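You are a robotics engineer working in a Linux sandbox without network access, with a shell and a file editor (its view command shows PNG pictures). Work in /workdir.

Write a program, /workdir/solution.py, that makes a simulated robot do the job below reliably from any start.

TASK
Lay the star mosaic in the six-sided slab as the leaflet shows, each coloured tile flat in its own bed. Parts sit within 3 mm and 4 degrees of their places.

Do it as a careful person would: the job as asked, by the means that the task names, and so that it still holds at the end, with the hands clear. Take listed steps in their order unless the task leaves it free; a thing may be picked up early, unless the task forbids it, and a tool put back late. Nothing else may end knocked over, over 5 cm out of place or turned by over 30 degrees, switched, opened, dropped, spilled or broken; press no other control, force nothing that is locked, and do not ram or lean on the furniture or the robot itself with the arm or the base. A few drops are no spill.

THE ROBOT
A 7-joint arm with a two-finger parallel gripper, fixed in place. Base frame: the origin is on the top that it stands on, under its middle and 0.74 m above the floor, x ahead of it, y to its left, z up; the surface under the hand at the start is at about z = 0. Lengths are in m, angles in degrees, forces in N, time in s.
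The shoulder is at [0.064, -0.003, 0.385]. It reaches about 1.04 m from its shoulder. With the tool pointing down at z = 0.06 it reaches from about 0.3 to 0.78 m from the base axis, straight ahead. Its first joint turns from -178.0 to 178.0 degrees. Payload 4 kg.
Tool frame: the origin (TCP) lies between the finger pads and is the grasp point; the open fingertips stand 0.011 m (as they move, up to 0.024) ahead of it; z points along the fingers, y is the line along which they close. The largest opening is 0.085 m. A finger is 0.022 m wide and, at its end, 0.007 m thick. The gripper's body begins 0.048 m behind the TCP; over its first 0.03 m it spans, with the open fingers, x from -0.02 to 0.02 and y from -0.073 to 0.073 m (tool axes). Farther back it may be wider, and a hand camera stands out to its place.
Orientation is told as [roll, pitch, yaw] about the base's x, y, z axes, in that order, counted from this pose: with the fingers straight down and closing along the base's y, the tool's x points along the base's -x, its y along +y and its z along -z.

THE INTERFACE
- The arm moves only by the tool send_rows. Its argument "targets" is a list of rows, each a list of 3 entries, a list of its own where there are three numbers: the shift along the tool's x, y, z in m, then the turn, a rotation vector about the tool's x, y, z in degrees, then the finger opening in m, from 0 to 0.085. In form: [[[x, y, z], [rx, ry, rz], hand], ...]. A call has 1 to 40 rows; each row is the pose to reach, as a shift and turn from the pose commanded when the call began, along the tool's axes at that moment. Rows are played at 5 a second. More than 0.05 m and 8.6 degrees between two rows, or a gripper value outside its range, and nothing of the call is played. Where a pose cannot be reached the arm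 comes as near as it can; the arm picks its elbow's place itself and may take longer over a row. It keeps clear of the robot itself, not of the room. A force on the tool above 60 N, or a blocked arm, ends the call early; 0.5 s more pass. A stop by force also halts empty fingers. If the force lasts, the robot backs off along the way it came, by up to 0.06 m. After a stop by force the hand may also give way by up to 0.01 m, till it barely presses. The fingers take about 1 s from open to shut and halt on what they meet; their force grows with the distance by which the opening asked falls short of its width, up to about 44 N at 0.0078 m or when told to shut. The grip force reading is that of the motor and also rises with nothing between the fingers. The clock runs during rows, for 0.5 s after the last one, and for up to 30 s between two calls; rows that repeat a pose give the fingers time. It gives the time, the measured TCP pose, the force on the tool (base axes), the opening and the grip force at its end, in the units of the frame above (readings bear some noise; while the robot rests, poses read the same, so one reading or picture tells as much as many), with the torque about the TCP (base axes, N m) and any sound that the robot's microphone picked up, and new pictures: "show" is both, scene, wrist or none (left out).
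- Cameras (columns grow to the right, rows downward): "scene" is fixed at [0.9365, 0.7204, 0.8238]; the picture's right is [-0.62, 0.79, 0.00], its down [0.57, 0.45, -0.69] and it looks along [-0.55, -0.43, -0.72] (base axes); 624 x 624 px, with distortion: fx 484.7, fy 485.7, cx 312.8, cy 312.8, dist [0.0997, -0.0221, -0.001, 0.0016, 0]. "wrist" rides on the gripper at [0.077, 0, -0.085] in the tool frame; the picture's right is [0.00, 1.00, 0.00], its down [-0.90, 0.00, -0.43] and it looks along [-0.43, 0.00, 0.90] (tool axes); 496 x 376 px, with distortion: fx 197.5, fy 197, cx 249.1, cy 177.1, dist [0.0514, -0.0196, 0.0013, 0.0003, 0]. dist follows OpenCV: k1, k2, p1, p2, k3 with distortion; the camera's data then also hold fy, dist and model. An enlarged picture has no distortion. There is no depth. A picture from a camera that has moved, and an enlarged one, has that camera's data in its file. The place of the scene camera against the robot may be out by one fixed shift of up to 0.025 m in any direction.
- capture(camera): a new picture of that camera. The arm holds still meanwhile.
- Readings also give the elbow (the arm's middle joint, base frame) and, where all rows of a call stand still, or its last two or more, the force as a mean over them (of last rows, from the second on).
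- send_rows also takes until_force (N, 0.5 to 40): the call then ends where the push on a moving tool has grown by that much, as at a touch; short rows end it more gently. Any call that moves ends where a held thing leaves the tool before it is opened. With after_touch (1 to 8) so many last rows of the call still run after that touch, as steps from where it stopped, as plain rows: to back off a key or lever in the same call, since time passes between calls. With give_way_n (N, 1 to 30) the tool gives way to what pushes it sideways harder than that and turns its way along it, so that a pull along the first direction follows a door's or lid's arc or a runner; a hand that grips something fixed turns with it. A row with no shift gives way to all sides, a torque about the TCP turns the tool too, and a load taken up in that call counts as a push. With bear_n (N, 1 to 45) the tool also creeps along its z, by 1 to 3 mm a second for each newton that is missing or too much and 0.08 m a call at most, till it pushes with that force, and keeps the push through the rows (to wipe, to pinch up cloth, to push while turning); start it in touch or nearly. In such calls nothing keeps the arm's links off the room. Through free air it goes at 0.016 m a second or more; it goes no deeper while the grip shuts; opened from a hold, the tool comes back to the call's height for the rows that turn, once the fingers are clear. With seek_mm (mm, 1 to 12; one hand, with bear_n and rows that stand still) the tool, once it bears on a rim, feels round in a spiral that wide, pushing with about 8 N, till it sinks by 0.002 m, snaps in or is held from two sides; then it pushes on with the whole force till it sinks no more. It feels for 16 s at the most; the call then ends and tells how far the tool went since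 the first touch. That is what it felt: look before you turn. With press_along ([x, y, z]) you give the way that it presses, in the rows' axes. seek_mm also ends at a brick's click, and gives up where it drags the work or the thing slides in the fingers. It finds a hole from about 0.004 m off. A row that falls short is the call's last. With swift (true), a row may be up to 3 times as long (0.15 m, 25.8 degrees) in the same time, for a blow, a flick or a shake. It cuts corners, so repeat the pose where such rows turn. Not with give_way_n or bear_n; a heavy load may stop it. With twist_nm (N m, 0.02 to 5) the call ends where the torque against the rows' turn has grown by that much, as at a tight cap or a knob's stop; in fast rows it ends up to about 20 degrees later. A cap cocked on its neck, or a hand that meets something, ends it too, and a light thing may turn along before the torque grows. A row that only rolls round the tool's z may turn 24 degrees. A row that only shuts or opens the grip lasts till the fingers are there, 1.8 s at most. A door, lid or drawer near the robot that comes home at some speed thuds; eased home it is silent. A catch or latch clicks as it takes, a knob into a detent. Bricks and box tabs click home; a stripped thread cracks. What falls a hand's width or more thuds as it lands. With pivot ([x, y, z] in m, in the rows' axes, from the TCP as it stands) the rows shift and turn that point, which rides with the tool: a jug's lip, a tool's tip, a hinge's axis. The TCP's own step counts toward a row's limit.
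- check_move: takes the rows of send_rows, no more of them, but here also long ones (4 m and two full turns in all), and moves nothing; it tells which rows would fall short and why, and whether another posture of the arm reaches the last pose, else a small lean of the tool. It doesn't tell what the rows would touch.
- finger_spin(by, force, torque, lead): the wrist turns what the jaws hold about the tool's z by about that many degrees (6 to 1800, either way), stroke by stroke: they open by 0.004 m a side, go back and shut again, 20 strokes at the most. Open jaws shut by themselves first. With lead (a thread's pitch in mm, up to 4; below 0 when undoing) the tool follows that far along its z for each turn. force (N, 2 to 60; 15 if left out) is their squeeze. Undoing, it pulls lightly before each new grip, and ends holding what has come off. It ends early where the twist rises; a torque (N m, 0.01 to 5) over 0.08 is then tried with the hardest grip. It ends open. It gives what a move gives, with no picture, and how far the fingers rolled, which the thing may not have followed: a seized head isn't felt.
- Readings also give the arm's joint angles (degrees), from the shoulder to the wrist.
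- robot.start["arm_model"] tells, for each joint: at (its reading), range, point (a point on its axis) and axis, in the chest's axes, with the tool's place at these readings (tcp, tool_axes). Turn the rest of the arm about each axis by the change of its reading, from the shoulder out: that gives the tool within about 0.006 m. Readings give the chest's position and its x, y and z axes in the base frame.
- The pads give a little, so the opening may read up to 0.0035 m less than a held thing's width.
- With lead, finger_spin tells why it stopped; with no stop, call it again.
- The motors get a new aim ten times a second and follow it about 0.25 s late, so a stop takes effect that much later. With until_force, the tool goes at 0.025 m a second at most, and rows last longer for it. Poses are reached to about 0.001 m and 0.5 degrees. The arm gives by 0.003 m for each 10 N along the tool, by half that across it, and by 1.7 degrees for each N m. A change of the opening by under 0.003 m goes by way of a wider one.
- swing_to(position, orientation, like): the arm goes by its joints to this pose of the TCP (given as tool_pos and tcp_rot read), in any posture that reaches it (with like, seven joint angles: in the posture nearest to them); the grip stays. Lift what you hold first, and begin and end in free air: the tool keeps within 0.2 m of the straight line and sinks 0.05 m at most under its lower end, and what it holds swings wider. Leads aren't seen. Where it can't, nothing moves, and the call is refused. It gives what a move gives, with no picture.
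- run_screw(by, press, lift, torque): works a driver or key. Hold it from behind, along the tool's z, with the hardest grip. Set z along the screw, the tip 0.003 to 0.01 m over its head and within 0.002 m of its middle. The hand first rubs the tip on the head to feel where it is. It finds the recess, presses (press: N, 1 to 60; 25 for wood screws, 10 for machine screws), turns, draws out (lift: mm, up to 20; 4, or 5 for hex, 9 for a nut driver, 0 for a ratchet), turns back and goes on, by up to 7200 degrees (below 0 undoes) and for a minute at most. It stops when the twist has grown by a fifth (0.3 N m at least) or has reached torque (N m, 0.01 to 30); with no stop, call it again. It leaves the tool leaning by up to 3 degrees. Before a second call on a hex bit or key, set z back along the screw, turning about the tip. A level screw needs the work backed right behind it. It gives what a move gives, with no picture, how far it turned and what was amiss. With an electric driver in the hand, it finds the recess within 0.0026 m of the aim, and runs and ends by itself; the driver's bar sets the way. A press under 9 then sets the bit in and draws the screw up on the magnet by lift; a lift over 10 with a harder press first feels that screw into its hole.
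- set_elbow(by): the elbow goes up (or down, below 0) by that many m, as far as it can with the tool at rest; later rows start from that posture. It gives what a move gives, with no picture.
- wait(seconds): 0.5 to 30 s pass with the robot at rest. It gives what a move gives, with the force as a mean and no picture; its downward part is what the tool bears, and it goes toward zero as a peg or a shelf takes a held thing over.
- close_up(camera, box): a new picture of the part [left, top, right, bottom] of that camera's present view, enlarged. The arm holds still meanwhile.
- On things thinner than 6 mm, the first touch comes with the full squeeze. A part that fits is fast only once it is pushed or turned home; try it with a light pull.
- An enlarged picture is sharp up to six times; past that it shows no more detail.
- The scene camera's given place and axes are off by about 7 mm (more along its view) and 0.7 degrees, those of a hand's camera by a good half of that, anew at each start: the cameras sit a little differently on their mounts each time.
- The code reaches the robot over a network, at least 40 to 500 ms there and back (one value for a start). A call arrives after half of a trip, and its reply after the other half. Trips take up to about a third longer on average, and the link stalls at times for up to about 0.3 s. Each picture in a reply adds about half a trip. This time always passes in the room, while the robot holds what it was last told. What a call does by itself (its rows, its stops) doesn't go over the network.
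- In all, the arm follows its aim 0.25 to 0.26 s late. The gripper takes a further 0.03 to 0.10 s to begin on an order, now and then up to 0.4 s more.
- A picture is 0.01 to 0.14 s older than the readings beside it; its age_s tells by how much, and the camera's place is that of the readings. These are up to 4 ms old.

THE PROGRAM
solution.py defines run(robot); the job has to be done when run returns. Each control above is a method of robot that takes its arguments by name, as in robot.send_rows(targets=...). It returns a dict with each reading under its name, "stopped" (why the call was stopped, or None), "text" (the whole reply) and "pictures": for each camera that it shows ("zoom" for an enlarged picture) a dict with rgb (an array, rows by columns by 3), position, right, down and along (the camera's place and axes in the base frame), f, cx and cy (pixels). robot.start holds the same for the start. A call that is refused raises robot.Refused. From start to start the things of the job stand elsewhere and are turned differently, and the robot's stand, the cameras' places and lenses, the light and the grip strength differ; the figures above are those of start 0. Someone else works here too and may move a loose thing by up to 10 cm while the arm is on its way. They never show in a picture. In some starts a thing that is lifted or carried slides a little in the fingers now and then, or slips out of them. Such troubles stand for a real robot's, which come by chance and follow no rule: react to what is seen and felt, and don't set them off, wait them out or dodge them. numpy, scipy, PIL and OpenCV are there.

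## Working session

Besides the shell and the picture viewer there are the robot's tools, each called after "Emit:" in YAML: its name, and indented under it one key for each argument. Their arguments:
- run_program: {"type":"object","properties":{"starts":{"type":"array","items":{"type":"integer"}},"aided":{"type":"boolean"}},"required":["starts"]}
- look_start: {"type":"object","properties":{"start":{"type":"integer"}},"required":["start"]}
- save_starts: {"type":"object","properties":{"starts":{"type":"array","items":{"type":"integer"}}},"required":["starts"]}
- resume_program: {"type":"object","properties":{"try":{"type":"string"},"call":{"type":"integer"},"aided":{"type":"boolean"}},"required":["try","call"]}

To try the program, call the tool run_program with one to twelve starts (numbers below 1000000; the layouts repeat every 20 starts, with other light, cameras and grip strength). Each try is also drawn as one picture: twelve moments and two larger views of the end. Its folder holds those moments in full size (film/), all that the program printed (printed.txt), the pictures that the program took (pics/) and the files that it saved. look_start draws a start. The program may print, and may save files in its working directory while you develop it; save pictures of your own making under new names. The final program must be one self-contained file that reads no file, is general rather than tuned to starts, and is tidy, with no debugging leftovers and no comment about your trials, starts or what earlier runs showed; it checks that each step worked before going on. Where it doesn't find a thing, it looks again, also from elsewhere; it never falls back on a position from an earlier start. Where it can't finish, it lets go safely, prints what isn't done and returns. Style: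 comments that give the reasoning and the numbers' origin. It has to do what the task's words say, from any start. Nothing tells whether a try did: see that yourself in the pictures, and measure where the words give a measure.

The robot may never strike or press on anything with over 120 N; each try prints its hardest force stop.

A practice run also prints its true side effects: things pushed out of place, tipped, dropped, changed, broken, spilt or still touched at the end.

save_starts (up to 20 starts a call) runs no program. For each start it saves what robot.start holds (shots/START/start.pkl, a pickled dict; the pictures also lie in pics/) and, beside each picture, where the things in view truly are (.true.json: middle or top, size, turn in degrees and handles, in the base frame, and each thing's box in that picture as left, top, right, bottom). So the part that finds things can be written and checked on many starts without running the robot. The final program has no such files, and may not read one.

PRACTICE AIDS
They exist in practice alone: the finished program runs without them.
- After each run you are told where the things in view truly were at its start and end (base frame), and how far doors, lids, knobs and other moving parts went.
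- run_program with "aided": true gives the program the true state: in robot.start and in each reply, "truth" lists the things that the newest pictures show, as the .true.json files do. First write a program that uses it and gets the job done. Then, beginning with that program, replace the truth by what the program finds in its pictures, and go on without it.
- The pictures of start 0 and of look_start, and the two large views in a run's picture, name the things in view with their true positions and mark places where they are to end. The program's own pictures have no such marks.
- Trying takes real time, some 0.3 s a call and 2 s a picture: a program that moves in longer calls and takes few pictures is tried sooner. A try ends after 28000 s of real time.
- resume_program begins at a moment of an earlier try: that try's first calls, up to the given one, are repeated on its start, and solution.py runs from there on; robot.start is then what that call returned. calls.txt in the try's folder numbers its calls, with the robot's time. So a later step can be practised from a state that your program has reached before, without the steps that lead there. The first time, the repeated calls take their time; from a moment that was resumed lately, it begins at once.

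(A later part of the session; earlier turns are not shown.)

View /workdir/view/a.png

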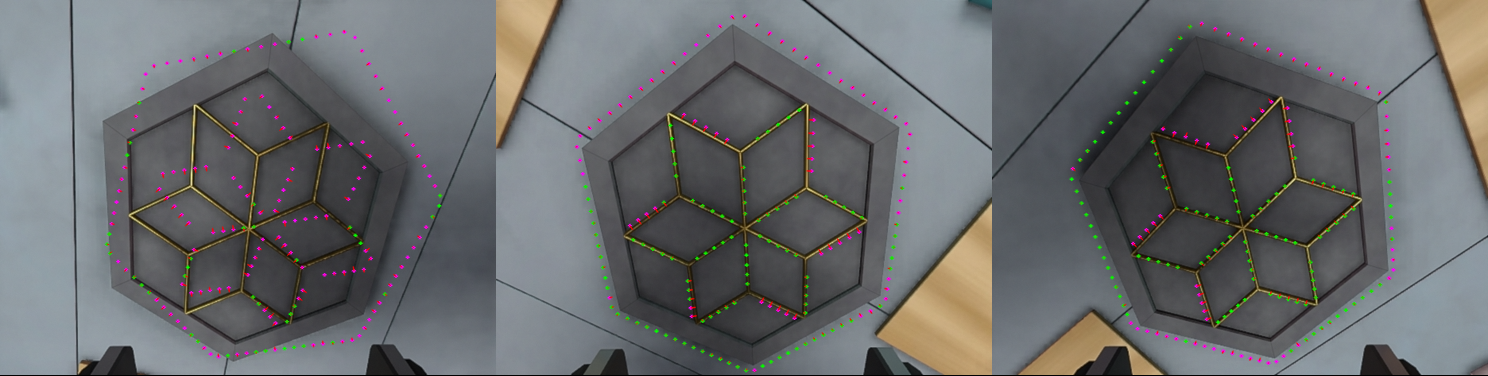

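```bash
cd /workdir; wc -l dev/*.py; cat dev/p0_head.py dev/p1_find.py
```

```text
   55 dev/collect.py
   26 dev/colstat.py
   18 dev/leaf.py
   39 dev/lib0.py
   56 dev/lib1.py
   22 dev/load.py
  118 dev/p0_head.py
  223 dev/p1_find.py
  267 dev/p2_fit.py
  188 dev/p3_arm.py
   11 dev/sheet.py
   11 dev/t_cal.py
   24 dev/t_find.py
    8 dev/truth.py
 1066 total
"""Lay the star mosaic: twelve rhombic tiles into the beds of a six-sided slab.

The fixed camera says roughly where things are. The hand camera, calibrated on
the slab at the start, measures each tile on the table, in the fingers and in
its bed. Tiles stand only 5 mm apart in the mosaic, less than a finger is thick,
so each is held by its top few millimetres and let go just above its bed.
"""
import itertools

import cv2
import numpy as np
from scipy.optimize import least_squares, minimize
from scipy.spatial.transform import Rotation

# ---------------------------------------------------------------- the things
# Lengths in m, angles in degrees. Sizes were measured on enlarged pictures and
# heights by touching with the fingertips.
TILE_WIDTH = 0.0384        # between two parallel sides
TILE_LENGTH = 0.070        # between the two clipped sharp corners
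TILE_HEIGHT = 0.014
BOARD_HEIGHT = 0.008       # the wooden boards that some tiles lie on
SLAB_RADIUS = 0.117        # middle to outer corner
SLAB_HEIGHT = 0.0185       # top of the rim and of the brass dividers
BED_FLOOR = 0.0138
BED_SIDE = 0.050           # side of a bed, from ridge to ridge of the dividers
MOSAIC_TOP = BED_FLOOR + TILE_HEIGHT
LEAFLET_WIDTH, LEAFLET_HEIGHT = 0.42, 0.265
LEAFLET_SETBACK = 0.145    # its top edge leans this far behind its lower edge
LEAFLET_DEPTH = 0.195      # its foot reaches this far back

# The leaflet's steps 2 to 6, in order: a colour and the bearings of its beds in
# the picture "from above" (0 is the right-hand corner, counter-clockwise).
# Bearings of corners are the outer beds; those between are the star's points.
STEPS = (("yellow", (30, 150, 270)), ("red", (90, 210, 330)),
         ("blue", (0, 180)), ("teal", (60, 240)), ("white", (120, 300)))
COLOURS = tuple(colour for colour, _ in STEPS)

UP = np.array([0.0, 0.0, 1.0])


def turn(vector):
    """Rotation matrix of a rotation vector given in degrees."""
    return Rotation.from_rotvec(vector, degrees=True).as_matrix()


def yawed(angle):
    return turn([0.0, 0.0, angle])


def bearing(vector):
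    return np.degrees(np.arctan2(vector[1], vector[0]))


def wrap(angle, period=360.0):
    return (angle + period / 2) % period - period / 2


def flat_distance(a, b):
    return np.hypot(a[0] - b[0], a[1] - b[1])


class Pose:
    """A place p and axes R (as columns); a * b chains two poses."""

    def __init__(self, p, R=None):
        self.p = np.array(p, float)
        self.R = np.eye(3) if R is None else np.array(R, float)

    def __mul__(self, other):
        return Pose(self.p + self.R @ other.p, self.R @ other.R)

    def inverse(self):
        return Pose(-self.R.T @ self.p, self.R.T)

    def apply(self, points):
        return np.asarray(points) @ self.R.T + self.p

    def shifted(self, shift):
        return Pose(self.p + shift, self.R)

    def angle_to(self, other):
        return np.degrees(Rotation.from_matrix(self.R.T @ other.R).magnitude())

    @property
    def yaw(self):
        return bearing(self.R[:, 0])

    @property
    def tilt(self):
        return np.degrees(np.arccos(min(1.0, abs(self.R[2, 2]))))


def lying(x, y, z, yaw):
    return Pose([x, y, z], yawed(yaw))


def ring(radius, angles, z=0.0):
    a = np.radians(np.asarray(angles, float))
    return np.stack([radius * np.cos(a), radius * np.sin(a), np.full(a.shape, z)], -1)


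def tile_outline(grow=0.0):
    """Corners of a tile about its middle, x along its length, counter-clockwise."""
    half_short = (TILE_WIDTH / 2 + grow) / np.cos(np.radians(30))
    x = TILE_LENGTH / 2 + grow
    y = half_short - x * np.tan(np.radians(30))
    return np.array([[x, -y, 0], [x, y, 0], [0, half_short, 0],
                     [-x, y, 0], [-x, -y, 0], [0, -half_short, 0]])


def bed_pose(slab, angle):
    """Where the middle of a tile lies in the bed at this bearing of the slab."""
    star = angle % 60 != 0
    radius = BED_SIDE * (np.sqrt(3) / 2 if star else 1.5)
    middle = ring(radius, angle, BED_FLOOR + TILE_HEIGHT / 2)
    return slab * Pose(middle, yawed(angle if star else angle + 90))


# ------------------------------------------------------------------ pictures
class View:
    """A picture and its camera; mount corrects the camera's stated pose."""

    def __init__(self, picture, mount=None):
        self.rgb = np.asarray(picture["rgb"], np.float32)
        axes = np.array([picture["right"], picture["down"], picture["along"]], float).T
        self.stated = Pose(picture["position"], Rotation.from_matrix(axes).as_matrix())
        self.pose = self.stated if mount is None else self.stated * mount
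        self.f = np.array([picture["f"], picture.get("fy", picture["f"])], float)
        self.centre = np.array([picture["cx"], picture["cy"]], float)
        self.dist = np.array(picture.get("dist", np.zeros(5)), float)

    def project(self, points, pose=None):
        """Pixels of points; those behind or far beside the camera go off the picture."""
        pose = self.pose if pose is None else pose
        q = (np.asarray(points) - pose.p) @ pose.R
        depth = np.maximum(q[..., 2], 1e-3)
        x, y = q[..., 0] / depth, q[..., 1] / depth
        r2 = x * x + y * y
        k1, k2, p1, p2, k3 = self.dist
        radial = 1 + r2 * (k1 + r2 * (k2 + r2 * k3))
        pixels = np.stack([x * radial + 2 * p1 * x * y + p2 * (r2 + 2 * x * x),
                           y * radial + p1 * (r2 + 2 * y * y) + 2 * p2 * x * y], -1)
        return np.where((r2 < 3.0)[..., None], pixels * self.f + self.centre, -1e4)

    def inside(self, pixels, border=0.0):
        rows, columns = self.rgb.shape[:2]
        u, v = pixels[..., 0], pixels[..., 1]
        return ((u >= border) & (u <= columns - 1 - border)
                & (v >= border) & (v <= rows - 1 - border))

    def pixel_size(self, point):
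        return np.linalg.norm(point - self.pose.p) / self.f[0]


def sample(image, pixels):
    """Values of an image at a 2-D array of pixel places; 0 outside it."""
    pixels = pixels.astype(np.float32)
    return cv2.remap(image, pixels[..., 0], pixels[..., 1], cv2.INTER_LINEAR)


def blur(image, sigma):
    return cv2.GaussianBlur(image, (0, 0), sigma) if sigma > 0.3 else image


def ramp(x, zero, one):
    """0 at zero, 1 at one, straight between them and level beyond."""
    return np.clip((x - zero) / (one - zero), 0, 1).astype(np.float32)


class Plan:
    """A picture redrawn as from straight above, for things at height z."""

    def __init__(self, view, z, cell, low=(-0.25, -0.85), high=(1.05, 0.95)):
        self.cell, self.low = cell, np.array(low[:2], float)
        x, y = np.meshgrid(np.arange(low[0], high[0], cell), np.arange(low[1], high[1], cell))
        self.points = np.stack([x, y, np.full(x.shape, z)], -1)
        pixels = np.concatenate([view.project(part).astype(np.float32)
                                 for part in np.array_split(self.points, 1 + x.size // 20000)])
        middle = self.points[x.shape[0] // 2, x.shape[1] // 2]
        self.rgb = sample(blur(view.rgb, 0.4 * cell / view.pixel_size(middle)), pixels)
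        self.seen = view.inside(pixels)

    def stencil(self, outline, yaw, reach):
        """Mask of a turned outline, as a filter kernel that reaches so far."""
        n = int(np.ceil(reach / self.cell))
        corners = (outline @ yawed(yaw).T)[:, :2] / self.cell + n
        mask = np.zeros((2 * n + 1, 2 * n + 1), np.uint8)
        cv2.fillPoly(mask, [np.round(corners * 16).astype(np.int32)], 255, cv2.LINE_AA, 4)
        return mask.astype(np.float32) / 255


def mean_under(image, kernel):
    return cv2.filter2D(image, -1, kernel / kernel.sum(), borderType=cv2.BORDER_CONSTANT)


def table_colour(view):
    """The grey table's colour, as the commonest dull and fairly bright colour.

    It serves as the white balance, since cast and brightness vary.
    """
    plan = Plan(view, 0.0, 0.005, (0.1, -0.45), (0.75, 0.7))
    rgb = plan.rgb[plan.seen]
    top = rgb.max(-1)
    grey = rgb[(rgb.min(-1) > 0.72 * top) & (top > 60) & (rgb[:, 2] > 0.95 * rgb[:, 0])]
    return np.median(grey, axis=0) if len(grey) > 100 else np.full(3, 150, np.float32)


def colour_maps(rgb, grey):
    """For each pixel, how well (0 to 1) it suits each tile colour and the ground.

    Against the table as grey, the hues are: red 0, boards 32, yellow 44, teal
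    176, blue 229. Tiles are saturated 0.5 to 0.85, boards 0.4 to 0.5, and white
    tiles 0.1, at 1.4 or more times the table's brightness.
    """
    hue, saturation, value = cv2.split(cv2.cvtColor((rgb / grey).astype(np.float32),
                                                    cv2.COLOR_RGB2HSV))

    def near(middle, width):
        return ramp(np.abs(wrap(hue - middle)), width + 6, width)

    lit = ramp(value, 0.15, 0.3)
    dull = ramp(saturation, 0.28, 0.2)
    maps = {"red": near(-4, 12) * ramp(saturation, 0.25, 0.45) * lit,
            "yellow": near(50, 12) * ramp(saturation + (hue - 40) / 60, 0.5, 0.65) * lit,
            "blue": near(230, 18) * ramp(saturation, 0.22, 0.4) * lit,
            "teal": near(176, 16) * ramp(saturation, 0.22, 0.4) * lit}
    table = ramp(saturation, 0.2, 0.12) * ramp(value, 0.45, 0.6) * ramp(value, 1.4, 1.25)
    board = near(32, 7) * ramp(saturation, 0.2, 0.3) * ramp(saturation, 0.65, 0.56)
    maps.update(table=table, board=board * ramp(value, 0.7, 0.9), dull=dull, value=value)
    return maps


def find_tiles(view, grey, cell=0.003, z=0.016, **window):
    """Tiles in a picture, best first, as (score, colour, rough pose, on ground).

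    A tile is a rhombus full of one colour with a band around it that is not.
    The band starts 6 mm out, since a slanting view also shows the tile's sides.
    """
    plan = Plan(view, z, cell, **window)
    maps = colour_maps(plan.rgb, grey)
    # Light falls off over the table, so white is judged against the table nearby.
    small = cv2.resize(np.dstack([maps["table"] * maps["value"], maps["table"]]), None,
                       fx=0.2, fy=0.2, interpolation=cv2.INTER_AREA)
    small = cv2.resize(blur(small, 0.05 / (5 * cell)), plan.seen.shape[::-1])
    level = (small[..., 0] + 0.02) / (small[..., 1] + 0.02)
    maps["white"] = maps["dull"] * ramp(maps["value"] / level, 1.1, 1.3)
    ground = np.maximum(maps["table"], maps["board"])
    yaws = np.arange(0, 180, 10)
    cores = [plan.stencil(tile_outline(-0.002), yaw, 0.052) for yaw in yaws]
    bands = [plan.stencil(tile_outline(0.016), yaw, 0.052)
             - plan.stencil(tile_outline(0.006), yaw, 0.052) for yaw in yaws]
    small, large, slack = (2 * round(size / cell) + 1 for size in (0.014, 0.05, 0.007))
    patch_size = (len(cores[0]) + slack - 1,) * 2
    found = []
    for colour in COLOURS:
        own = maps[colour]
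        # The glaze mirrors the lamps: a white patch on a coloured tile counts in part.
        glazed = own if colour == "white" else np.maximum(own, 0.5 * maps["white"])
        blobs = cv2.blur(blur(glazed, 0.005 / cell), (small, small)) - cv2.blur(own, (large, large))
        blobs *= cv2.blur(own, (small, small)) > 0.15
        peaks = (blobs > 0.25) & (blobs >= cv2.dilate(blobs, np.ones((small, small), np.uint8)))
        for row, column in np.argwhere(peaks)[np.argsort(-blobs[peaks])[:25]]:
            middle = (float(column), float(row))
            inner, outer, floor = (cv2.getRectSubPix(m, patch_size, middle) for m in (glazed, own, ground))
            scores = np.array([cv2.matchTemplate(inner, core / core.sum(), cv2.TM_CCORR)
                               - 1.5 * cv2.matchTemplate(outer, band / band.sum(), cv2.TM_CCORR)
                               for core, band in zip(cores, bands)])
            k, j, i = np.unravel_index(scores.argmax(), scores.shape)
            if scores[k, j, i] > 0.45:
                x, y = plan.low + cell * (np.array([column + i, row + j]) - slack // 2)
                grounded = cv2.matchTemplate(floor, bands[k] / bands[k].sum(), cv2.TM_CCORR)[j, i]
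                found.append((float(scores[k, j, i]), colour,
                              lying(x, y, z - TILE_HEIGHT / 2, yaws[k]), grounded > 0.5))
    found.sort(key=lambda tile: -tile[0])
    kept = []
    for tile in found:
        if all(flat_distance(tile[2].p, other[2].p) > 0.03 for other in kept):
            kept.append(tile)
    return kept


def find_slab(view, grey, cell=0.005, **window):
    """The slab as (score, rough pose): a dull six-sided rim, darker than the table.

    Only the rim is used, so the tiles already laid make no difference.
    """
    plan = Plan(view, SLAB_HEIGHT, cell, **window)
    maps = colour_maps(plan.rgb, grey)
    value = maps["value"]
    rim_like = maps["dull"] * ramp(value, 0.25, 0.35) * ramp(value, 0.88, 0.72)
    outside_like = ramp(value, 0.7, 0.88)
    corners = np.arange(0, 360, 60)
    best = (-1.0, None)
    for yaw in range(0, 60, 4):
        a, b, c, d = (plan.stencil(ring(SLAB_RADIUS + grow, corners), yaw, 0.15)
                      for grow in (-0.016, -0.002, 0.004, 0.022))
        score = mean_under(rim_like, b - a) + mean_under(outside_like, d - c) - 1
        row, column = np.unravel_index(score.argmax(), score.shape)
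        if score[row, column] > best[0]:
            best = (float(score[row, column]), lying(*plan.points[row, column, :2], 0.0, yaw))
    return best


def find_leaflet(view):
    """The leaflet as (score, pose): middle of its lower edge, x along the print.

    It is known by its two rows of four dark drawings on a leaning white sheet;
    the score is the correlation of that pattern with the picture.
    """
    across = np.linspace(-0.202, 0.202, 17)
    shares = np.array([0.04, 0.2, 0.36, 0.44, 0.52, 0.633, 0.76, 0.86])
    # Brightness of the drawings against the paper, in the two rows that cross them.
    pattern = np.ones((len(shares), len(across)))
    for row, shades in ((1, (0.6, 0.6, 0.4, 0.4)), (5, (0.35, 0.6, 0.6, 0.6))):
        for panel, shade in enumerate(shades):
            pattern[row, 4 * panel + 1:4 * panel + 4] = shade
    pattern = (pattern - pattern.mean()) / pattern.std()
    cell, pad = 0.008, 40
    plans = [Plan(view, share * LEAFLET_HEIGHT, cell) for share in shares]
    layers = [np.pad(np.where(plan.seen, plan.rgb.mean(-1), 120).astype(np.float32), pad,
                     constant_values=120) for plan in plans]
    rows, columns = plans[0].seen.shape
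    best = (-1.0, None)
    for yaw in range(0, 360, 4):
        total, squares, match = np.zeros((3, rows, columns), np.float32)
        for layer, share, weights in zip(layers, shares, pattern):
            offsets = np.outer(across, yawed(yaw)[:2, 0]) + share * LEAFLET_SETBACK * yawed(yaw)[:2, 1]
            for (i, j), weight in zip(np.round(offsets / cell).astype(int) + pad, weights):
                part = layer[j:j + rows, i:i + columns]
                total += part
                squares += part * part
                match += np.float32(weight) * part
        mean = total / pattern.size
        spread = np.sqrt(np.maximum(squares / pattern.size - mean ** 2, 0) + 10.0 ** 2)
        score = match / pattern.size / spread * (mean > 100)
        row, column = np.unravel_index(score.argmax(), score.shape)
        if score[row, column] > best[0]:
            best = (float(score[row, column]), lying(*plans[0].points[row, column, :2], 0.0, yaw))
    return best
```

```bash
cd /workdir; cat dev/p2_fit.py dev/p3_arm.py
```

```text
# ------------------------------------------------------ fitting shapes to edges
class Marks:
    """Points on a model's edges and where one picture shows those edges."""

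    def __init__(self, view, image, pose, points, tangents, outwards, reach, kind, span=0.002):
        """Searches up to reach (m) across each edge, averaging span (m) along it.

        kind is "step" for any change of colour, "fall" for a drop of the image
        going outward, and "line" for the middle of a bright stripe.
        """
        self.view, self.points = view, points
        placed = pose.apply(points)
        pixels = view.project(placed)
        along = view.project(placed + span * tangents @ pose.R.T) - pixels
        normals = along[:, ::-1] * [1, -1] / (np.linalg.norm(along, axis=1, keepdims=True) + 1e-9)
        out = view.project(placed + 0.001 * outwards @ pose.R.T) - pixels
        self.normals = normals * np.where((normals * out).sum(1) < 0, -1, 1)[:, None]
        self.scale = np.linalg.norm(placed - view.pose.p, axis=1) / view.f[0]
        limit = max(reach / self.scale.mean(), 1.5)
        step = max(0.5, limit / 16)
        offsets = step * np.arange(-round(limit / step) - 3, round(limit / step) + 4)
        grid = (pixels[:, None, None] + offsets[None, :, None, None] * self.normals[:, None, None]
                + np.linspace(-1, 1, 7)[None, None, :, None] * along[:, None, None])
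        profile = sample(image, grid.reshape(len(points), -1, 2))
        profile = profile.reshape(*grid.shape[:3], -1).mean(2)
        slope = (profile[:, 4:] - profile[:, :-4])
        if kind == "line":
            wide = max(1, round(0.001 / self.scale.mean() / step))
            strength = cv2.GaussianBlur(profile[..., 0], (6 * wide + 1, 1), wide)[:, 2:-2]
            strength = strength - strength.min(1, keepdims=True)
        else:
            strength = np.linalg.norm(slope, axis=2) if kind == "step" else -slope[..., 0]
        offsets = offsets[2:-2]
        left, middle, right = strength[:, :-2], strength[:, 1:-1], strength[:, 2:]
        merit = middle * (middle >= left) * (middle > right) * np.exp(-0.7 * (offsets[1:-1] / limit) ** 2)
        k = merit.argmax(1)
        a, b, c = (part[np.arange(len(points)), k] for part in (left, middle, right))
        shift = offsets[k + 1] + step * np.clip(0.5 * (a - c) / np.minimum(a - 2 * b + c, -1e-9), -0.5, 0.5)
        self.found = pixels + shift[:, None] * self.normals
        self.visible = view.inside(pixels, 2) & view.inside(self.found, 2)
        self.strength = b * (merit.max(1) > 0) * self.visible
        self.weights = np.ones(len(points))

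    def weigh(self, faint, clear, factor=1.0):
        self.weights = ramp(self.strength, faint, clear) * factor
        return self

    def misses(self, pose, camera=None):
        """How far (m) each model point lies from its edge, for these poses."""
        pixels = self.view.project(pose.apply(self.points), camera)
        return ((pixels - self.found) * self.normals).sum(1) * self.scale

    def agreement(self, pose, tolerance=0.0005):
        """Number of points with a clear edge right at them, and number in view."""
        close = np.abs(self.misses(pose)) < np.maximum(tolerance, self.scale)
        return np.array([(close & (self.weights > 0.25 * self.weights.max())).sum(), self.visible.sum()])


def robust_fit(misses, size, scale, stiffness):
    """Gauss-Newton steps from zero with Cauchy weights, so stray edges count little.

    misses(x) gives residuals and their weights; stiffness pulls each x to zero.
    """
    x = np.zeros(size)
    for _ in range(4):
        residuals, weights = misses(x)
        jacobian = np.array([misses(x + 1e-2 * unit)[0] - residuals for unit in np.eye(size)]).T / 1e-2
        weights = weights / (1 + (residuals / scale) ** 2) / scale ** 2
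        normal = jacobian.T @ (weights[:, None] * jacobian) + np.diag(stiffness)
        x -= np.linalg.solve(normal, jacobian.T @ (weights * residuals) + stiffness * x)
    return x


def nudged(pose, x):
    """The pose shifted by x[:3] mm and turned by x[3:] degrees, in its own axes."""
    return pose * Pose(x[:3] / 1000, turn(x[3:6]))


def refit(pose, marks, scale, freedom):
    """The pose that best suits the marks; freedom is the likely change in mm and degrees."""
    weights = np.concatenate([m.weights for m in marks])

    def misses(x):
        trial = nudged(pose, x)
        return np.concatenate([m.misses(trial) for m in marks]), weights

    return nudged(pose, robust_fit(misses, 6, scale, 1 / np.square(freedom)))


def points_along(a, b, spacing):
    count = max(1, round(np.linalg.norm(b - a) / spacing))
    return a + np.outer((np.arange(count) + 0.5) / count, b - a)


BEVEL = 0.0005      # rounding of a tile's edges


def tile_edges(eye):
    """A tile's edges as seen from eye (tile axes).

    Gives points, tangents, outward directions, whether each is part of the
    outline against the background, and whether it borders the top face.
    """
    corners = tile_outline(-BEVEL)
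    lift = UP * (TILE_HEIGHT / 2 - BEVEL)
    sides = [np.cross(b - a, UP) / np.linalg.norm(b - a) for a, b in zip(corners, np.roll(corners, -1, 0))]
    edges = []
    for k, side in enumerate(sides):
        a, b = corners[k], corners[(k + 1) % 6]
        edges += [(a + lift, b + lift, side, UP), (a - lift, b - lift, side, -UP),
                  (a - lift, a + lift, side, sides[k - 1])]
    rows = []
    for a, b, first, second in edges:
        sight = eye - (a + b) / 2
        sight /= np.linalg.norm(sight)
        facing = np.array([first @ sight, second @ sight])
        on_top = second[2] > 0.5
        outline = facing.min() < 0 < facing.max()
        # A side seen at a glancing angle is too thin to tell its two edges apart.
        if not (outline or (on_top and facing.min() > 0.06)):
            continue
        tangent = (b - a) / np.linalg.norm(b - a)
        outward = np.cross(tangent, sight)
        outward *= np.sign(outward @ (first + second if outline else first)) / np.linalg.norm(outward)
        bulge = outward if outline else (first + second) / np.sqrt(2)
        for point in points_along(a, b, 0.0045):
            rows.append((*(point + BEVEL * bulge), *tangent, *outward, outline, on_top))
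    rows = np.array(rows)
    return rows[:, :3], rows[:, 3:6], rows[:, 6:9], rows[:, 9] > 0, rows[:, 10] > 0


def tile_image(view, colour, grey):
    """An image that is high on a tile of this colour and lower around it."""
    rgb = blur(view.rgb, 1.0) / grey
    red, green, blue = cv2.split(rgb)
    if colour == "white":
        return np.log(rgb.min(-1) + 0.15).astype(np.float32)
    excess = {"yellow": 0.25 * red + 0.75 * green - blue, "red": red - 1.3 * green + 0.3 * blue,
              "blue": blue - (red + green) / 2, "teal": (green + blue) / 2 - red}[colour]
    return (excess / (rgb.max(-1) + 0.25)).astype(np.float32)


class TileFit:
    """Fits a tile's full pose to one or more enlarged pictures."""

    def __init__(self, views, colour, grey, hidden=None):
        self.views, self.colour, self.hidden = views, colour, hidden
        self.own = [tile_image(view, colour, grey) for view in views]
        # On a log scale an edge is as strong in shadow as in light.
        self.logs = [np.log(blur(view.rgb, 0.8) + 25) for view in views]

    def marks(self, pose, reach, rough):
        found = []
        for view, own, logs in zip(self.views, self.own, self.logs):
            points, tangents, outwards, outline, on_top = tile_edges(pose.inverse().apply(view.pose.p))
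            # The sides of a white tile are as grey as the table: its top is what stands out.
            chosen = (on_top if self.colour == "white" else outline) | (not rough)
            if self.hidden is not None:
                chosen = chosen & ~self.hidden(view, pose.apply(points))
            if not chosen.any():
                continue
            parts = points[chosen], tangents[chosen], outwards[chosen]
            if rough:
                found.append(Marks(view, own, pose, *parts, reach, "fall").weigh(0.01, 0.06))
            else:
                found.append(Marks(view, logs, pose, *parts, reach, "step")
                             .weigh(0.015, 0.08, np.where(outline[chosen], 1.0, 0.4)))
        return found

    def fit(self, pose, reach=0.006):
        """(Share of the edges in view that agree, pose), starting from a pose up to reach off."""
        stages = [(0.006, True, 1.0), (0.004, True, 2.0), (0.0025, True, 4.0), (0.0015, True, 8.0),
                  (0.001, False, 8.0), (0.0007, False, 8.0), (0.0006, False, 8.0)]
        for search, rough, loose in stages:
            if search <= reach:
                marks = self.marks(pose, search, rough)
                if not marks:
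                    return 0.0, pose
                pose = refit(pose, marks, search / 3, [9, 9, loose, loose, loose, 9])
        agreeing, in_view = sum(m.agreement(pose, 0.0004) for m in marks)
        return agreeing / max(in_view, 24), pose

    def best(self, guesses, reach=0.006):
        """The best fit from several guesses; a near-perfect one ends the search."""
        best = (0.0, None)
        for guess in guesses:
            best = max(best, self.fit(guess, reach), key=lambda result: result[0])
            if best[0] > 0.93:
                break
        return best


DIVIDER = np.array([[-0.0015, BED_FLOOR], [-0.0015, 0.0165], [0, SLAB_HEIGHT],
                    [0.0015, 0.0165], [0.0015, BED_FLOOR]])     # cross-section of a brass strip


def slab_marks(view, grey, slab, reach, hidden=None):
    """Marks on the slab's outer edge and on the middle of its brass dividers."""
    eye = slab.inverse().apply(view.pose.p)
    rim, brass = [], []
    for angle in range(0, 360, 60):
        a, b = ring(SLAB_RADIUS, [angle, angle + 60], SLAB_HEIGHT)
        tangent, outward = (b - a) / SLAB_RADIUS, ring(1.0, angle + 30)
        # Where the outer wall is only just in view, its two edges run together.
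        if not 0 < (eye - a) @ outward < 0.12 * eye[2]:
            rim += [(*point, *tangent, *outward) for point in points_along(a, b, 0.008)]
        hub = ring(BED_SIDE, angle, SLAB_HEIGHT)
        for end in (UP * SLAB_HEIGHT, *ring(BED_SIDE * np.sqrt(3), [angle - 30, angle + 30], SLAB_HEIGHT)):
            tangent = (end - hub) / BED_SIDE
            across = np.cross(tangent, UP)
            # Seen aslant, the strip's wall shows too and shifts the middle of the stripe.
            slant = (eye - hub) @ across / (eye[2] - SLAB_HEIGHT)
            seen = DIVIDER[:, 0] + (SLAB_HEIGHT - DIVIDER[:, 1]) * slant
            shift = across * (seen.min() + seen.max()) / 2
            brass += [(*(point + shift), *tangent, *across) for point in points_along(hub, end, 0.007)[1:-1]]
    rgb = blur(view.rgb, 0.8) / grey
    brassy = (rgb[..., 0] - rgb[..., 2]) / (rgb[..., 0] + rgb[..., 2] + 0.2)
    marks = []
    for rows, image, kind, faint, clear in ((rim, np.log(rgb + 0.15), "step", 0.015, 0.1),
                                            (brass, brassy, "line", 0.02, 0.1)):
        rows = np.array(rows)
        if hidden is not None:
            rows = rows[~hidden(view, slab.apply(rows[:, :3]))]
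        if len(rows):
            search = max(reach, 0.003) if kind == "line" else reach
            marks.append(Marks(view, image.astype(np.float32), slab, rows[:, :3], rows[:, 3:6],
                               rows[:, 6:], search, kind, 0.003).weigh(faint, clear))
    return marks


def fit_slab(view, grey, slab, reach, hidden=None):
    """(Share of the edges in view that agree, pose) of the slab, flat on the table."""
    for search in (0.012, 0.008, 0.005, 0.003, 0.0015, 0.001):
        if search <= reach:
            marks = slab_marks(view, grey, slab, search, hidden)
            slab = refit(slab, marks, search / 3, [20, 20, 1e-3, 1e-3, 1e-3, 10])
    agreeing, in_view = sum(m.agreement(slab) for m in marks)
    return agreeing / max(in_view, 40), slab


def calibrate(views, grey, slabs):
    """The hand camera's error on its mount, from views of the slab with the hand turned.

    The error turns with the hand while the slab stays put, which tells them
    apart. slabs holds the slab's apparent pose in each view. Gives the share of
    edges that agree, the mount correction and the slab's pose.
    """
    mount, slab, poses = Pose([0, 0, 0]), slabs[0], slabs
    for search, scale in ((0.003, 0.004), (0.003, 0.001), (0.0015, 0.0005), (0.001, 0.0003)):
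        marks = [m for view, pose in zip(views, poses) for m in slab_marks(view, grey, pose, search)]
        weights = np.concatenate([m.weights for m in marks])

        def unpack(x):
            return nudged(mount, x[:6]), nudged(slab, np.array([x[6], x[7], 0, 0, 0, x[8]]))

        def misses(x):
            trial_mount, trial_slab = unpack(x)
            return np.concatenate([m.misses(trial_slab, m.view.stated * trial_mount) for m in marks]), weights

        mount, slab = unpack(robust_fit(misses, 9, scale, 1 / np.square([9, 9, 9, 1, 1, 1, 30, 30, 10])))
        poses = [slab] * len(views)
        for view in views:
            view.pose = view.stated * mount
    agreeing, in_view = sum(m.agreement(slab) for m in marks)
    return agreeing / max(in_view, 1), mount, slab


# ------------------------------------------------------------------- the arm
# From the arm model in robot.start: the first joint's axis, the shoulder, and
# the wrist joint's distance behind the TCP.
AXIS = np.array([0.06, 0.0, 0.0])
SHOULDER = np.array([0.06, 0.0, 0.385])
WRIST_BACK = 0.3095
# The elbow's range lets the wrist lie 0.237 to 0.735 m from the shoulder.
WRIST_SPAN = (0.248, 0.722)
# Joint 7 is at its stop when the camera is on the robot's side of the hand
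# (spin 0 or -360) and in mid-range when it is on the far side (-180).
SPIN_RANGE = (-335.0, -25.0)
POINTING_DOWN = np.diag([-1.0, 1.0, -1.0])
FINGER_WIDTH = 0.022
OPEN, SHUT = 0.085, 0.0


def tip_lead(opening):
    """How far the fingertips stand ahead of the TCP; found by touching the table."""
    return np.interp(opening, [0, 0.02, 0.038, 0.045, 0.06, 0.07, 0.085],
                     [0.0238, 0.0238, 0.0226, 0.0217, 0.019, 0.0162, 0.0108])


def to_polar(pose):
    """A tool pose as bearing, radius, height, spin and lean about the first joint."""
    azimuth = bearing(pose.p - AXIS)
    relative = yawed(-azimuth) @ pose.R @ POINTING_DOWN
    hinge = np.cross(UP, relative[:, 2])
    sine = np.linalg.norm(hinge)
    lean = hinge / max(sine, 1e-9) * np.degrees(np.arctan2(sine, relative[2, 2]))
    spin = bearing((turn(-lean) @ relative)[:, 0]) % 360 - 360
    return np.array([azimuth, flat_distance(pose.p, AXIS), pose.p[2], spin, lean[0], lean[1]])


def from_polar(polar):
    azimuth, radius, z, spin, lean_x, lean_y = polar
    return Pose(AXIS + ring(radius, azimuth, z),
                yawed(azimuth) @ turn([lean_x, lean_y, 0]) @ yawed(spin) @ POINTING_DOWN)


def wrist_of(pose):
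    return pose.p - WRIST_BACK * pose.R[:, 2]


def in_reach(pose):
    span = np.linalg.norm(wrist_of(pose) - SHOULDER)
    return (WRIST_SPAN[0] <= span <= WRIST_SPAN[1]
            and SPIN_RANGE[0] <= to_polar(pose)[3] <= SPIN_RANGE[1])


def pulled_into_reach(pose):
    """The pose, shifted level just so far that the elbow can serve it."""
    arm = wrist_of(pose) - SHOULDER
    span = np.clip(np.linalg.norm(arm), *WRIST_SPAN)
    level = np.hypot(*arm[:2])
    wanted = np.sqrt(max(span ** 2 - arm[2] ** 2, 0))
    return pose.shifted(arm * [1, 1, 0] * (wanted / level - 1))


def backed_off(pose, distance):
    return pose.shifted(-distance * pose.R[:, 2])


def straight(start, goal, step=0.04):
    """Rows along a straight line, within the limits for one row."""
    twist = Rotation.from_matrix(goal.R @ start.R.T).as_rotvec(degrees=True)
    count = int(max(np.linalg.norm(goal.p - start.p) / step, np.linalg.norm(twist) / 8)) + 1
    return [Pose(start.p + share * (goal.p - start.p), turn(share * twist) @ start.R)
            for share in np.arange(1, count + 1) / count]


def hand_shape(opening):
    """The hand as balls (x, y, z, radius) in tool axes, from its data and side views."""
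    lead, half = tip_lead(opening), opening / 2
    balls = [(0, 0, -0.09, 0.045), (0, 0, -0.14, 0.045), (0, 0, -0.2, 0.045),
             (0, 0, -0.26, 0.05), (0, 0, -0.31, 0.06), (0.087, 0, -0.108, 0.026),
             (-0.045, 0, -0.12, 0.025)]
    for side in (-1, 1):
        balls += [(0, side * (half + 0.012), lead - 0.055, 0.018), (0, side * 0.058, -0.07, 0.018),
                  (0.06, side * 0.03, -0.165, 0.028)]
        for x in (-FINGER_WIDTH / 2, 0, FINGER_WIDTH / 2):
            balls += [(x, side * half, lead, 0), (x, side * (half + 0.0075), lead, 0),
                      (x, side * (half + 0.014), lead - 0.016, 0)]
    return np.array(balls)


def prism_gap(points, pose, normals, half_width, top):
    """Distance of points from an upright prism with sides at these bearings."""
    local = pose.inverse().apply(points)
    sideways = np.abs(local @ ring(1.0, normals).T).max(-1) - half_width
    return np.maximum(sideways, local[..., 2] - top)


def leaflet_gap(points, leaflet):
    """Distance of points from the wedge that the leaflet and its foot fill."""
    x, y, z = np.moveaxis(leaflet.inverse().apply(points), -1, 0)
    face = (z * LEAFLET_SETBACK - y * LEAFLET_HEIGHT) / np.hypot(LEAFLET_SETBACK, LEAFLET_HEIGHT)
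    outside = np.stack([np.abs(x) - LEAFLET_WIDTH / 2,
                        np.maximum.reduce([face, z - LEAFLET_HEIGHT, y - LEAFLET_DEPTH, -y])])
    return np.linalg.norm(np.maximum(outside, 0), axis=0) + np.minimum(outside.max(0), 0)


class Arm:
    """Moves in base-frame poses. Rows are reckoned from the measured pose, so an
    early stop or a row that falls short leaves no error behind."""

    def __init__(self, robot):
        self.robot = robot
        self.opening = OPEN
        self.note(robot.start)

    def note(self, reply):
        self.reply = reply
        rotation = Rotation.from_euler("xyz", reply["tcp_rot"], degrees=True).as_matrix()
        self.pose = Pose(reply["tool_pos"], rotation @ POINTING_DOWN)

    @property
    def gap(self):
        return self.reply["opening"]

    def targets(self, poses):
        steps = [self.pose.inverse() * pose for pose in poses]
        return [[step.p.tolist(), Rotation.from_matrix(step.R).as_rotvec(degrees=True).tolist(),
                 float(self.opening)] for step in steps]

    def follow(self, poses, opening=None, **options):
        """Plays the poses as rows; true if the arm came to the last one."""
        if opening is not None:
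            self.opening = opening
        for first in range(0, len(poses), 36):
            part = poses[first:first + 36]
            lead_in = straight(self.pose, part[0], 0.048)[:-1]
            self.note(self.robot.send_rows(targets=self.targets(lead_in + part)[:40], **options))
            if (self.reply["stopped"] or np.linalg.norm(self.pose.p - part[-1].p) > 0.012
                    or self.pose.angle_to(part[-1]) > 3):
                return False
        return True

    def line(self, goal, opening=None, step=0.04, **options):
        return self.follow(straight(self.pose, goal, step), opening, **options)

    def feel(self, goal, force=4.0):
        """A slow straight move that ends at a touch; true if nothing was touched."""
        return self.line(goal, step=0.004, until_force=force)

    def settle(self, goal, tolerance=0.0006):
        """The joints stick by up to a millimetre; small corrections take that out."""
        for _ in range(3):
            if np.linalg.norm(self.pose.p - goal.p) < tolerance and self.pose.angle_to(goal) < 0.5:
                break
            if not self.feel(goal):
                return False
        return True

    def grip(self, opening):
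        self.follow([self.pose], opening)

    def can_follow(self, poses):
        poses = poses[::-1][::len(poses) // 40 + 1][::-1]
        try:
            return "short" not in self.robot.check_move(targets=self.targets(poses))["text"]
        except self.robot.Refused:
            return False

    def route(self, goal, height):
        """Rows up to the height, round the first joint, and down to the goal.

        Going round keeps clear of the robot's own stand, and counting the spin
        from the joint readings keeps joint 7 away from its stop.
        """
        start, end = to_polar(self.pose), to_polar(goal)
        joints = self.reply["joint angles"]
        spin = joints[6] + joints[4] * np.cos(np.radians(joints[5])) - 180
        start[3] = spin + wrap(start[3] - spin)
        start[2], end[2] = max(start[2], height), max(end[2], height)
        change = np.abs(end - start)
        length = np.hypot(np.radians(change[0]) * max(start[1], end[1]), np.hypot(*change[1:3]))
        angle = np.hypot(abs(end[0] + end[3] - start[0] - start[3]), np.hypot(*change[4:]))
        count = int(max(length / 0.042, angle / 7.5)) + 1
        corners = [pulled_into_reach(from_polar(start + share * (end - start)))
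                   for share in np.arange(count + 1) / count] + [goal]
        poses, last = [], self.pose
        for corner in corners:
            if np.linalg.norm(corner.p - last.p) > 0.002 or corner.angle_to(last) > 1 or corner is goal:
                poses += straight(last, corner, 0.048)
                last = corner
        return poses
```

```bash
cd /workdir; cat dev/collect.py dev/load.py dev/truth.py dev/sheet.py dev/t_cal.py; ls runs
```

```text
import pickle
def grip_on(side, pitch, depth):
    y = ring(1.0, side); z = turn(pitch * y) @ -UP; x = np.cross(y, z)
    tip = UP * (TILE_HEIGHT / 2 - depth + FINGER_WIDTH / 2 * abs(x[2]))
    a, b = np.meshgrid(np.linspace(-0.5, 0.5, 23) * FINGER_WIDTH, np.linspace(0, 0.02, 41))
    pad = tip + np.outer(a, x) - np.outer(b, z)
    tip = tip - pad[pad[:, 2] < TILE_HEIGHT / 2].mean(0) * [1, 1, 0]
    return Pose(tip - tip_lead(TILE_LENGTH if side % 180 == 0 else TILE_WIDTH) * z, np.array([x, y, z]).T)
def run(robot):
    out=open('out.txt','w',buffering=1); print=lambda *a: out.write(' '.join(map(str,a))+'\n')
    arm=Arm(robot); log=[]; w=robot.start['pictures']['wrist']; cam=arm.pose.inverse()*View(w).pose
    def zoom(pt,half,tag,**kw):
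        v=View(w); v.pose=arm.pose*cam
        uv=v.project(pt+ring(half,np.arange(0,360,30))); lo=np.maximum(uv.min(0),0); hi=np.minimum(uv.max(0),[496,376])
        r=robot.close_up(camera='wrist',box=[int(lo[0]),int(lo[1]),int(hi[0]),int(hi[1])])
        log.append(dict(tag=tag,p=arm.pose.p,R=arm.pose.R,pic=r['pictures']['zoom'],truth=r.get('truth'),op=arm.gap,**kw)); return r
    def cap(c,tag):
        r=robot.capture(camera=c); log.append(dict(tag=tag,p=arm.pose.p,R=arm.pose.R,pic=r['pictures'][c],truth=r.get('truth'))); return r
    def go(goal,h,op=None):
        ok=arm.follow(arm.route(goal,h)+[goal]*2,op)
        print('  go',to_polar(goal).round(2),ok,'t',arm.reply['time'],np.round(arm.reply['joint angles']).astype(int),'elbow',arm.reply['elbow'][2],((arm.pose.p-goal.p)*1000).round(1)); return ok
    go(from_polar([-50,0.36,0.33,-150,0,0]),0.33)
    T=cap('scene','survey')['truth']; cap('wrist','survey')
    leaf=find_leaflet(View(log[0]['pic'])); print('leaflet',leaf[0],leaf[1].p,leaf[1].yaw); leaf=leaf[1]
    slab=np.array([t for t in T if 'slab' in t['name']][0]['centre'])
    for spin in (-290,-180,-70):
        az=bearing(slab-AXIS); R=yawed(az+spin)@POINTING_DOWN
        p=slab+[0,0,0.25]-R@(cam.p+[-0.06,0,0]); 
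        go(pulled_into_reach(Pose(p,R)),0.15)
        zoom(slab,0.13,'slab')
    cap('wrist','wide'); T=cap('scene','scene')['truth']
    tiles=sorted([t for t in T if t['name'].endswith('tile')],key=lambda t:-bearing(np.array(t['centre'])-AXIS))
    for t in tiles:
        tp=lying(*t['centre'],t['yaw']); C=[]
        for side in (60,120,240,300,0,180):
            for pitch in range(-60,61,5):
                g=tp*grip_on(side,pitch,0.005 if abs(pitch)<8 else 0.01)
                if in_reach(g) and in_reach(backed_off(g,0.03)):
                    h=hand_shape(0.06); P=g.apply(h[:,:3]); lg=(leaflet_gap(P,leaf)-h[:,3]).min()
                    if lg>0.02 and (P[:,2]-h[:,3])[h[:,3]>0].min()>0.02: C.append((abs(pitch)+(12 if side%180==0 else 0)+abs(to_polar(g)[3]+180)/50,side,pitch,lg,g))
        C.sort(key=lambda c:c[0]); g=None
        for n,c in enumerate(C[:25]):
            look=pulled_into_reach(backed_off(c[4],0.1))
            if arm.can_follow(arm.route(look,0.1)+straight(look,c[4])): g=c[4]; break
        if g is None: print('NO GRASP',t,len(C)); continue
        print(t['name'],t['centre'],'n',n,'side',c[1],'pitch',c[2],'leafgap %.3f'%c[3])
        go(look,0.1,OPEN); r=zoom(tp.p,0.09,'far',name=t['name'],at=tp.p)
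        now=[x for x in r['truth'] if x['name']==t['name'] and flat_distance(x['centre'],tp.p)<0.005]
        if not now: print('  MOVED before far'); continue
        ok=arm.line(backed_off(g,0.03),OPEN if c[1]%180==0 else 0.056); r=zoom(tp.p,0.045,'near',name=t['name'],at=tp.p)
        if not ok: print('  near failed',arm.reply['text'][-200:])
        now=[x for x in r['truth'] if x['name']==t['name'] and flat_distance(x['centre'],tp.p)<0.005]
        if not now: print('  MOVED before near')
        arm.line(look)
    pickle.dump(log,open('log.pkl','wb'))
import sys,time,pickle,glob; sys.path.insert(0,'/workdir/dev')
from truth import *; from sheet import sheet
for f in ('p0_head','p1_find','p2_fit','p3_arm'): exec(open(f'/workdir/dev/{f}.py').read())
np.set_printoptions(suppress=True,linewidth=200)
def draw(view,marks,pose):
    im=view.rgb.astype(np.uint8).copy()
    for m in marks:
        for p,q,w in zip(view.project(pose.apply(m.points)),m.found,m.weights):
            if abs(p).max()<2000:
                cv2.circle(im,tuple((p*16).astype(int)),20,(0,255,0) if w>0.2 else (255,0,255),-1,cv2.LINE_AA,4)
                if abs(q).max()<2000: cv2.line(im,tuple((p*16).astype(int)),tuple((q*16).astype(int)),(255,0,0),1,cv2.LINE_AA,4)
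    return im
def calib_log(L,n=None):
    W=[l for l in L if l['tag']=='wide']
    V=[View(l['pic']) for l in L if l['tag']=='slab'][:n]
    g=table_colour(View(W[0]['pic'])) if W else table_colour(V[0])
    ts=[t for l in L for t in (l['truth'] or []) if 'slab' in t['name']][0]; c=np.array(ts['centre'])
    S=[]
    for v in V:
        sc,s=find_slab(v,g,cell=0.004,low=c-0.2,high=c+0.2); s=lying(*s.p,ts['yaw']+wrap(s.yaw-ts['yaw'],60)); q,s=fit_slab(v,g,s,0.012); S.append(s)
    q,mount,slab=calibrate(V,g,S)
    return V,g,q,mount,slab,ts
import json,pickle,numpy as np
def truth(i):
    T={}
    for c in ('scene','wrist'):
        for t in json.load(open(f'/workdir/shots/{i}/pics/000_{c}.true.json'))['things']:
            T[(t['name'],tuple(t['centre']))]=t
    return list(T.values())
def start(i): return pickle.load(open(f'/workdir/shots/{i}/start.pkl','rb'))
import pickle,cv2,numpy as np,sys
def sheet(ims,out,cols=3,w=496,h=376):
    I=[]
    for a in ims:
        s=min(w/a.shape[1],h/a.shape[0]); a=cv2.resize(a,None,fx=s,fy=s,interpolation=cv2.INTER_AREA) if abs(s-1)>0.01 else a
        o=np.zeros((h,w,3),np.uint8); o[:min(h,a.shape[0]),:min(w,a.shape[1])]=a[:h,:w,::-1]; I.append(o)
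    while len(I)%cols: I.append(np.zeros((h,w,3),np.uint8))
    cv2.imwrite(out,np.vstack([np.hstack(I[i:i+cols]) for i in range(0,len(I),cols)]))
if __name__=='__main__':
    L=pickle.load(open(sys.argv[1],'rb'))
    sheet([L[int(i)]['pic']['rgb'] for i in sys.argv[2:]],'view/a.png')
exec(open('/workdir/dev/load.py').read())
ims=[]
for run in sys.argv[1:]:
    L=pickle.load(open(f'runs/{run}/log.pkl','rb'))
    t0=time.time(); V,g,q,mount,slab,ts=calib_log(L)
    print(run,'q %.2f'%q,(mount.p*1000).round(1),Rotation.from_matrix(mount.R).as_rotvec(degrees=True).round(2),'slab',((slab.p-ts['centre'])*1000)[:2].round(1),round(wrap(slab.yaw-ts['yaw']),2),'%.1fs'%(time.time()-t0))
    for v in V:
        M=slab_marks(v,g,slab,0.0015); qq,s=fit_slab(v,g,slab,0.003)
        print('    rim mean/sd, brass sd',[(round(np.median(m.misses(slab)[m.weights>.3])*1000,2),round(np.std(m.misses(slab)[m.weights>.3])*1000,2)) for m in M].__repr__().replace('np.float64',''),'own fit %.2f'%qq,((s.p-slab.p)*1000).round(2)[:2],round(s.yaw-slab.yaw,2))
    ims.append(draw(v,M,slab))
sheet(ims,'view/a.png',2,744,564)
002_start8
003_start8
004_start8
005_start5
006_start17
006_start6
006_start7
```

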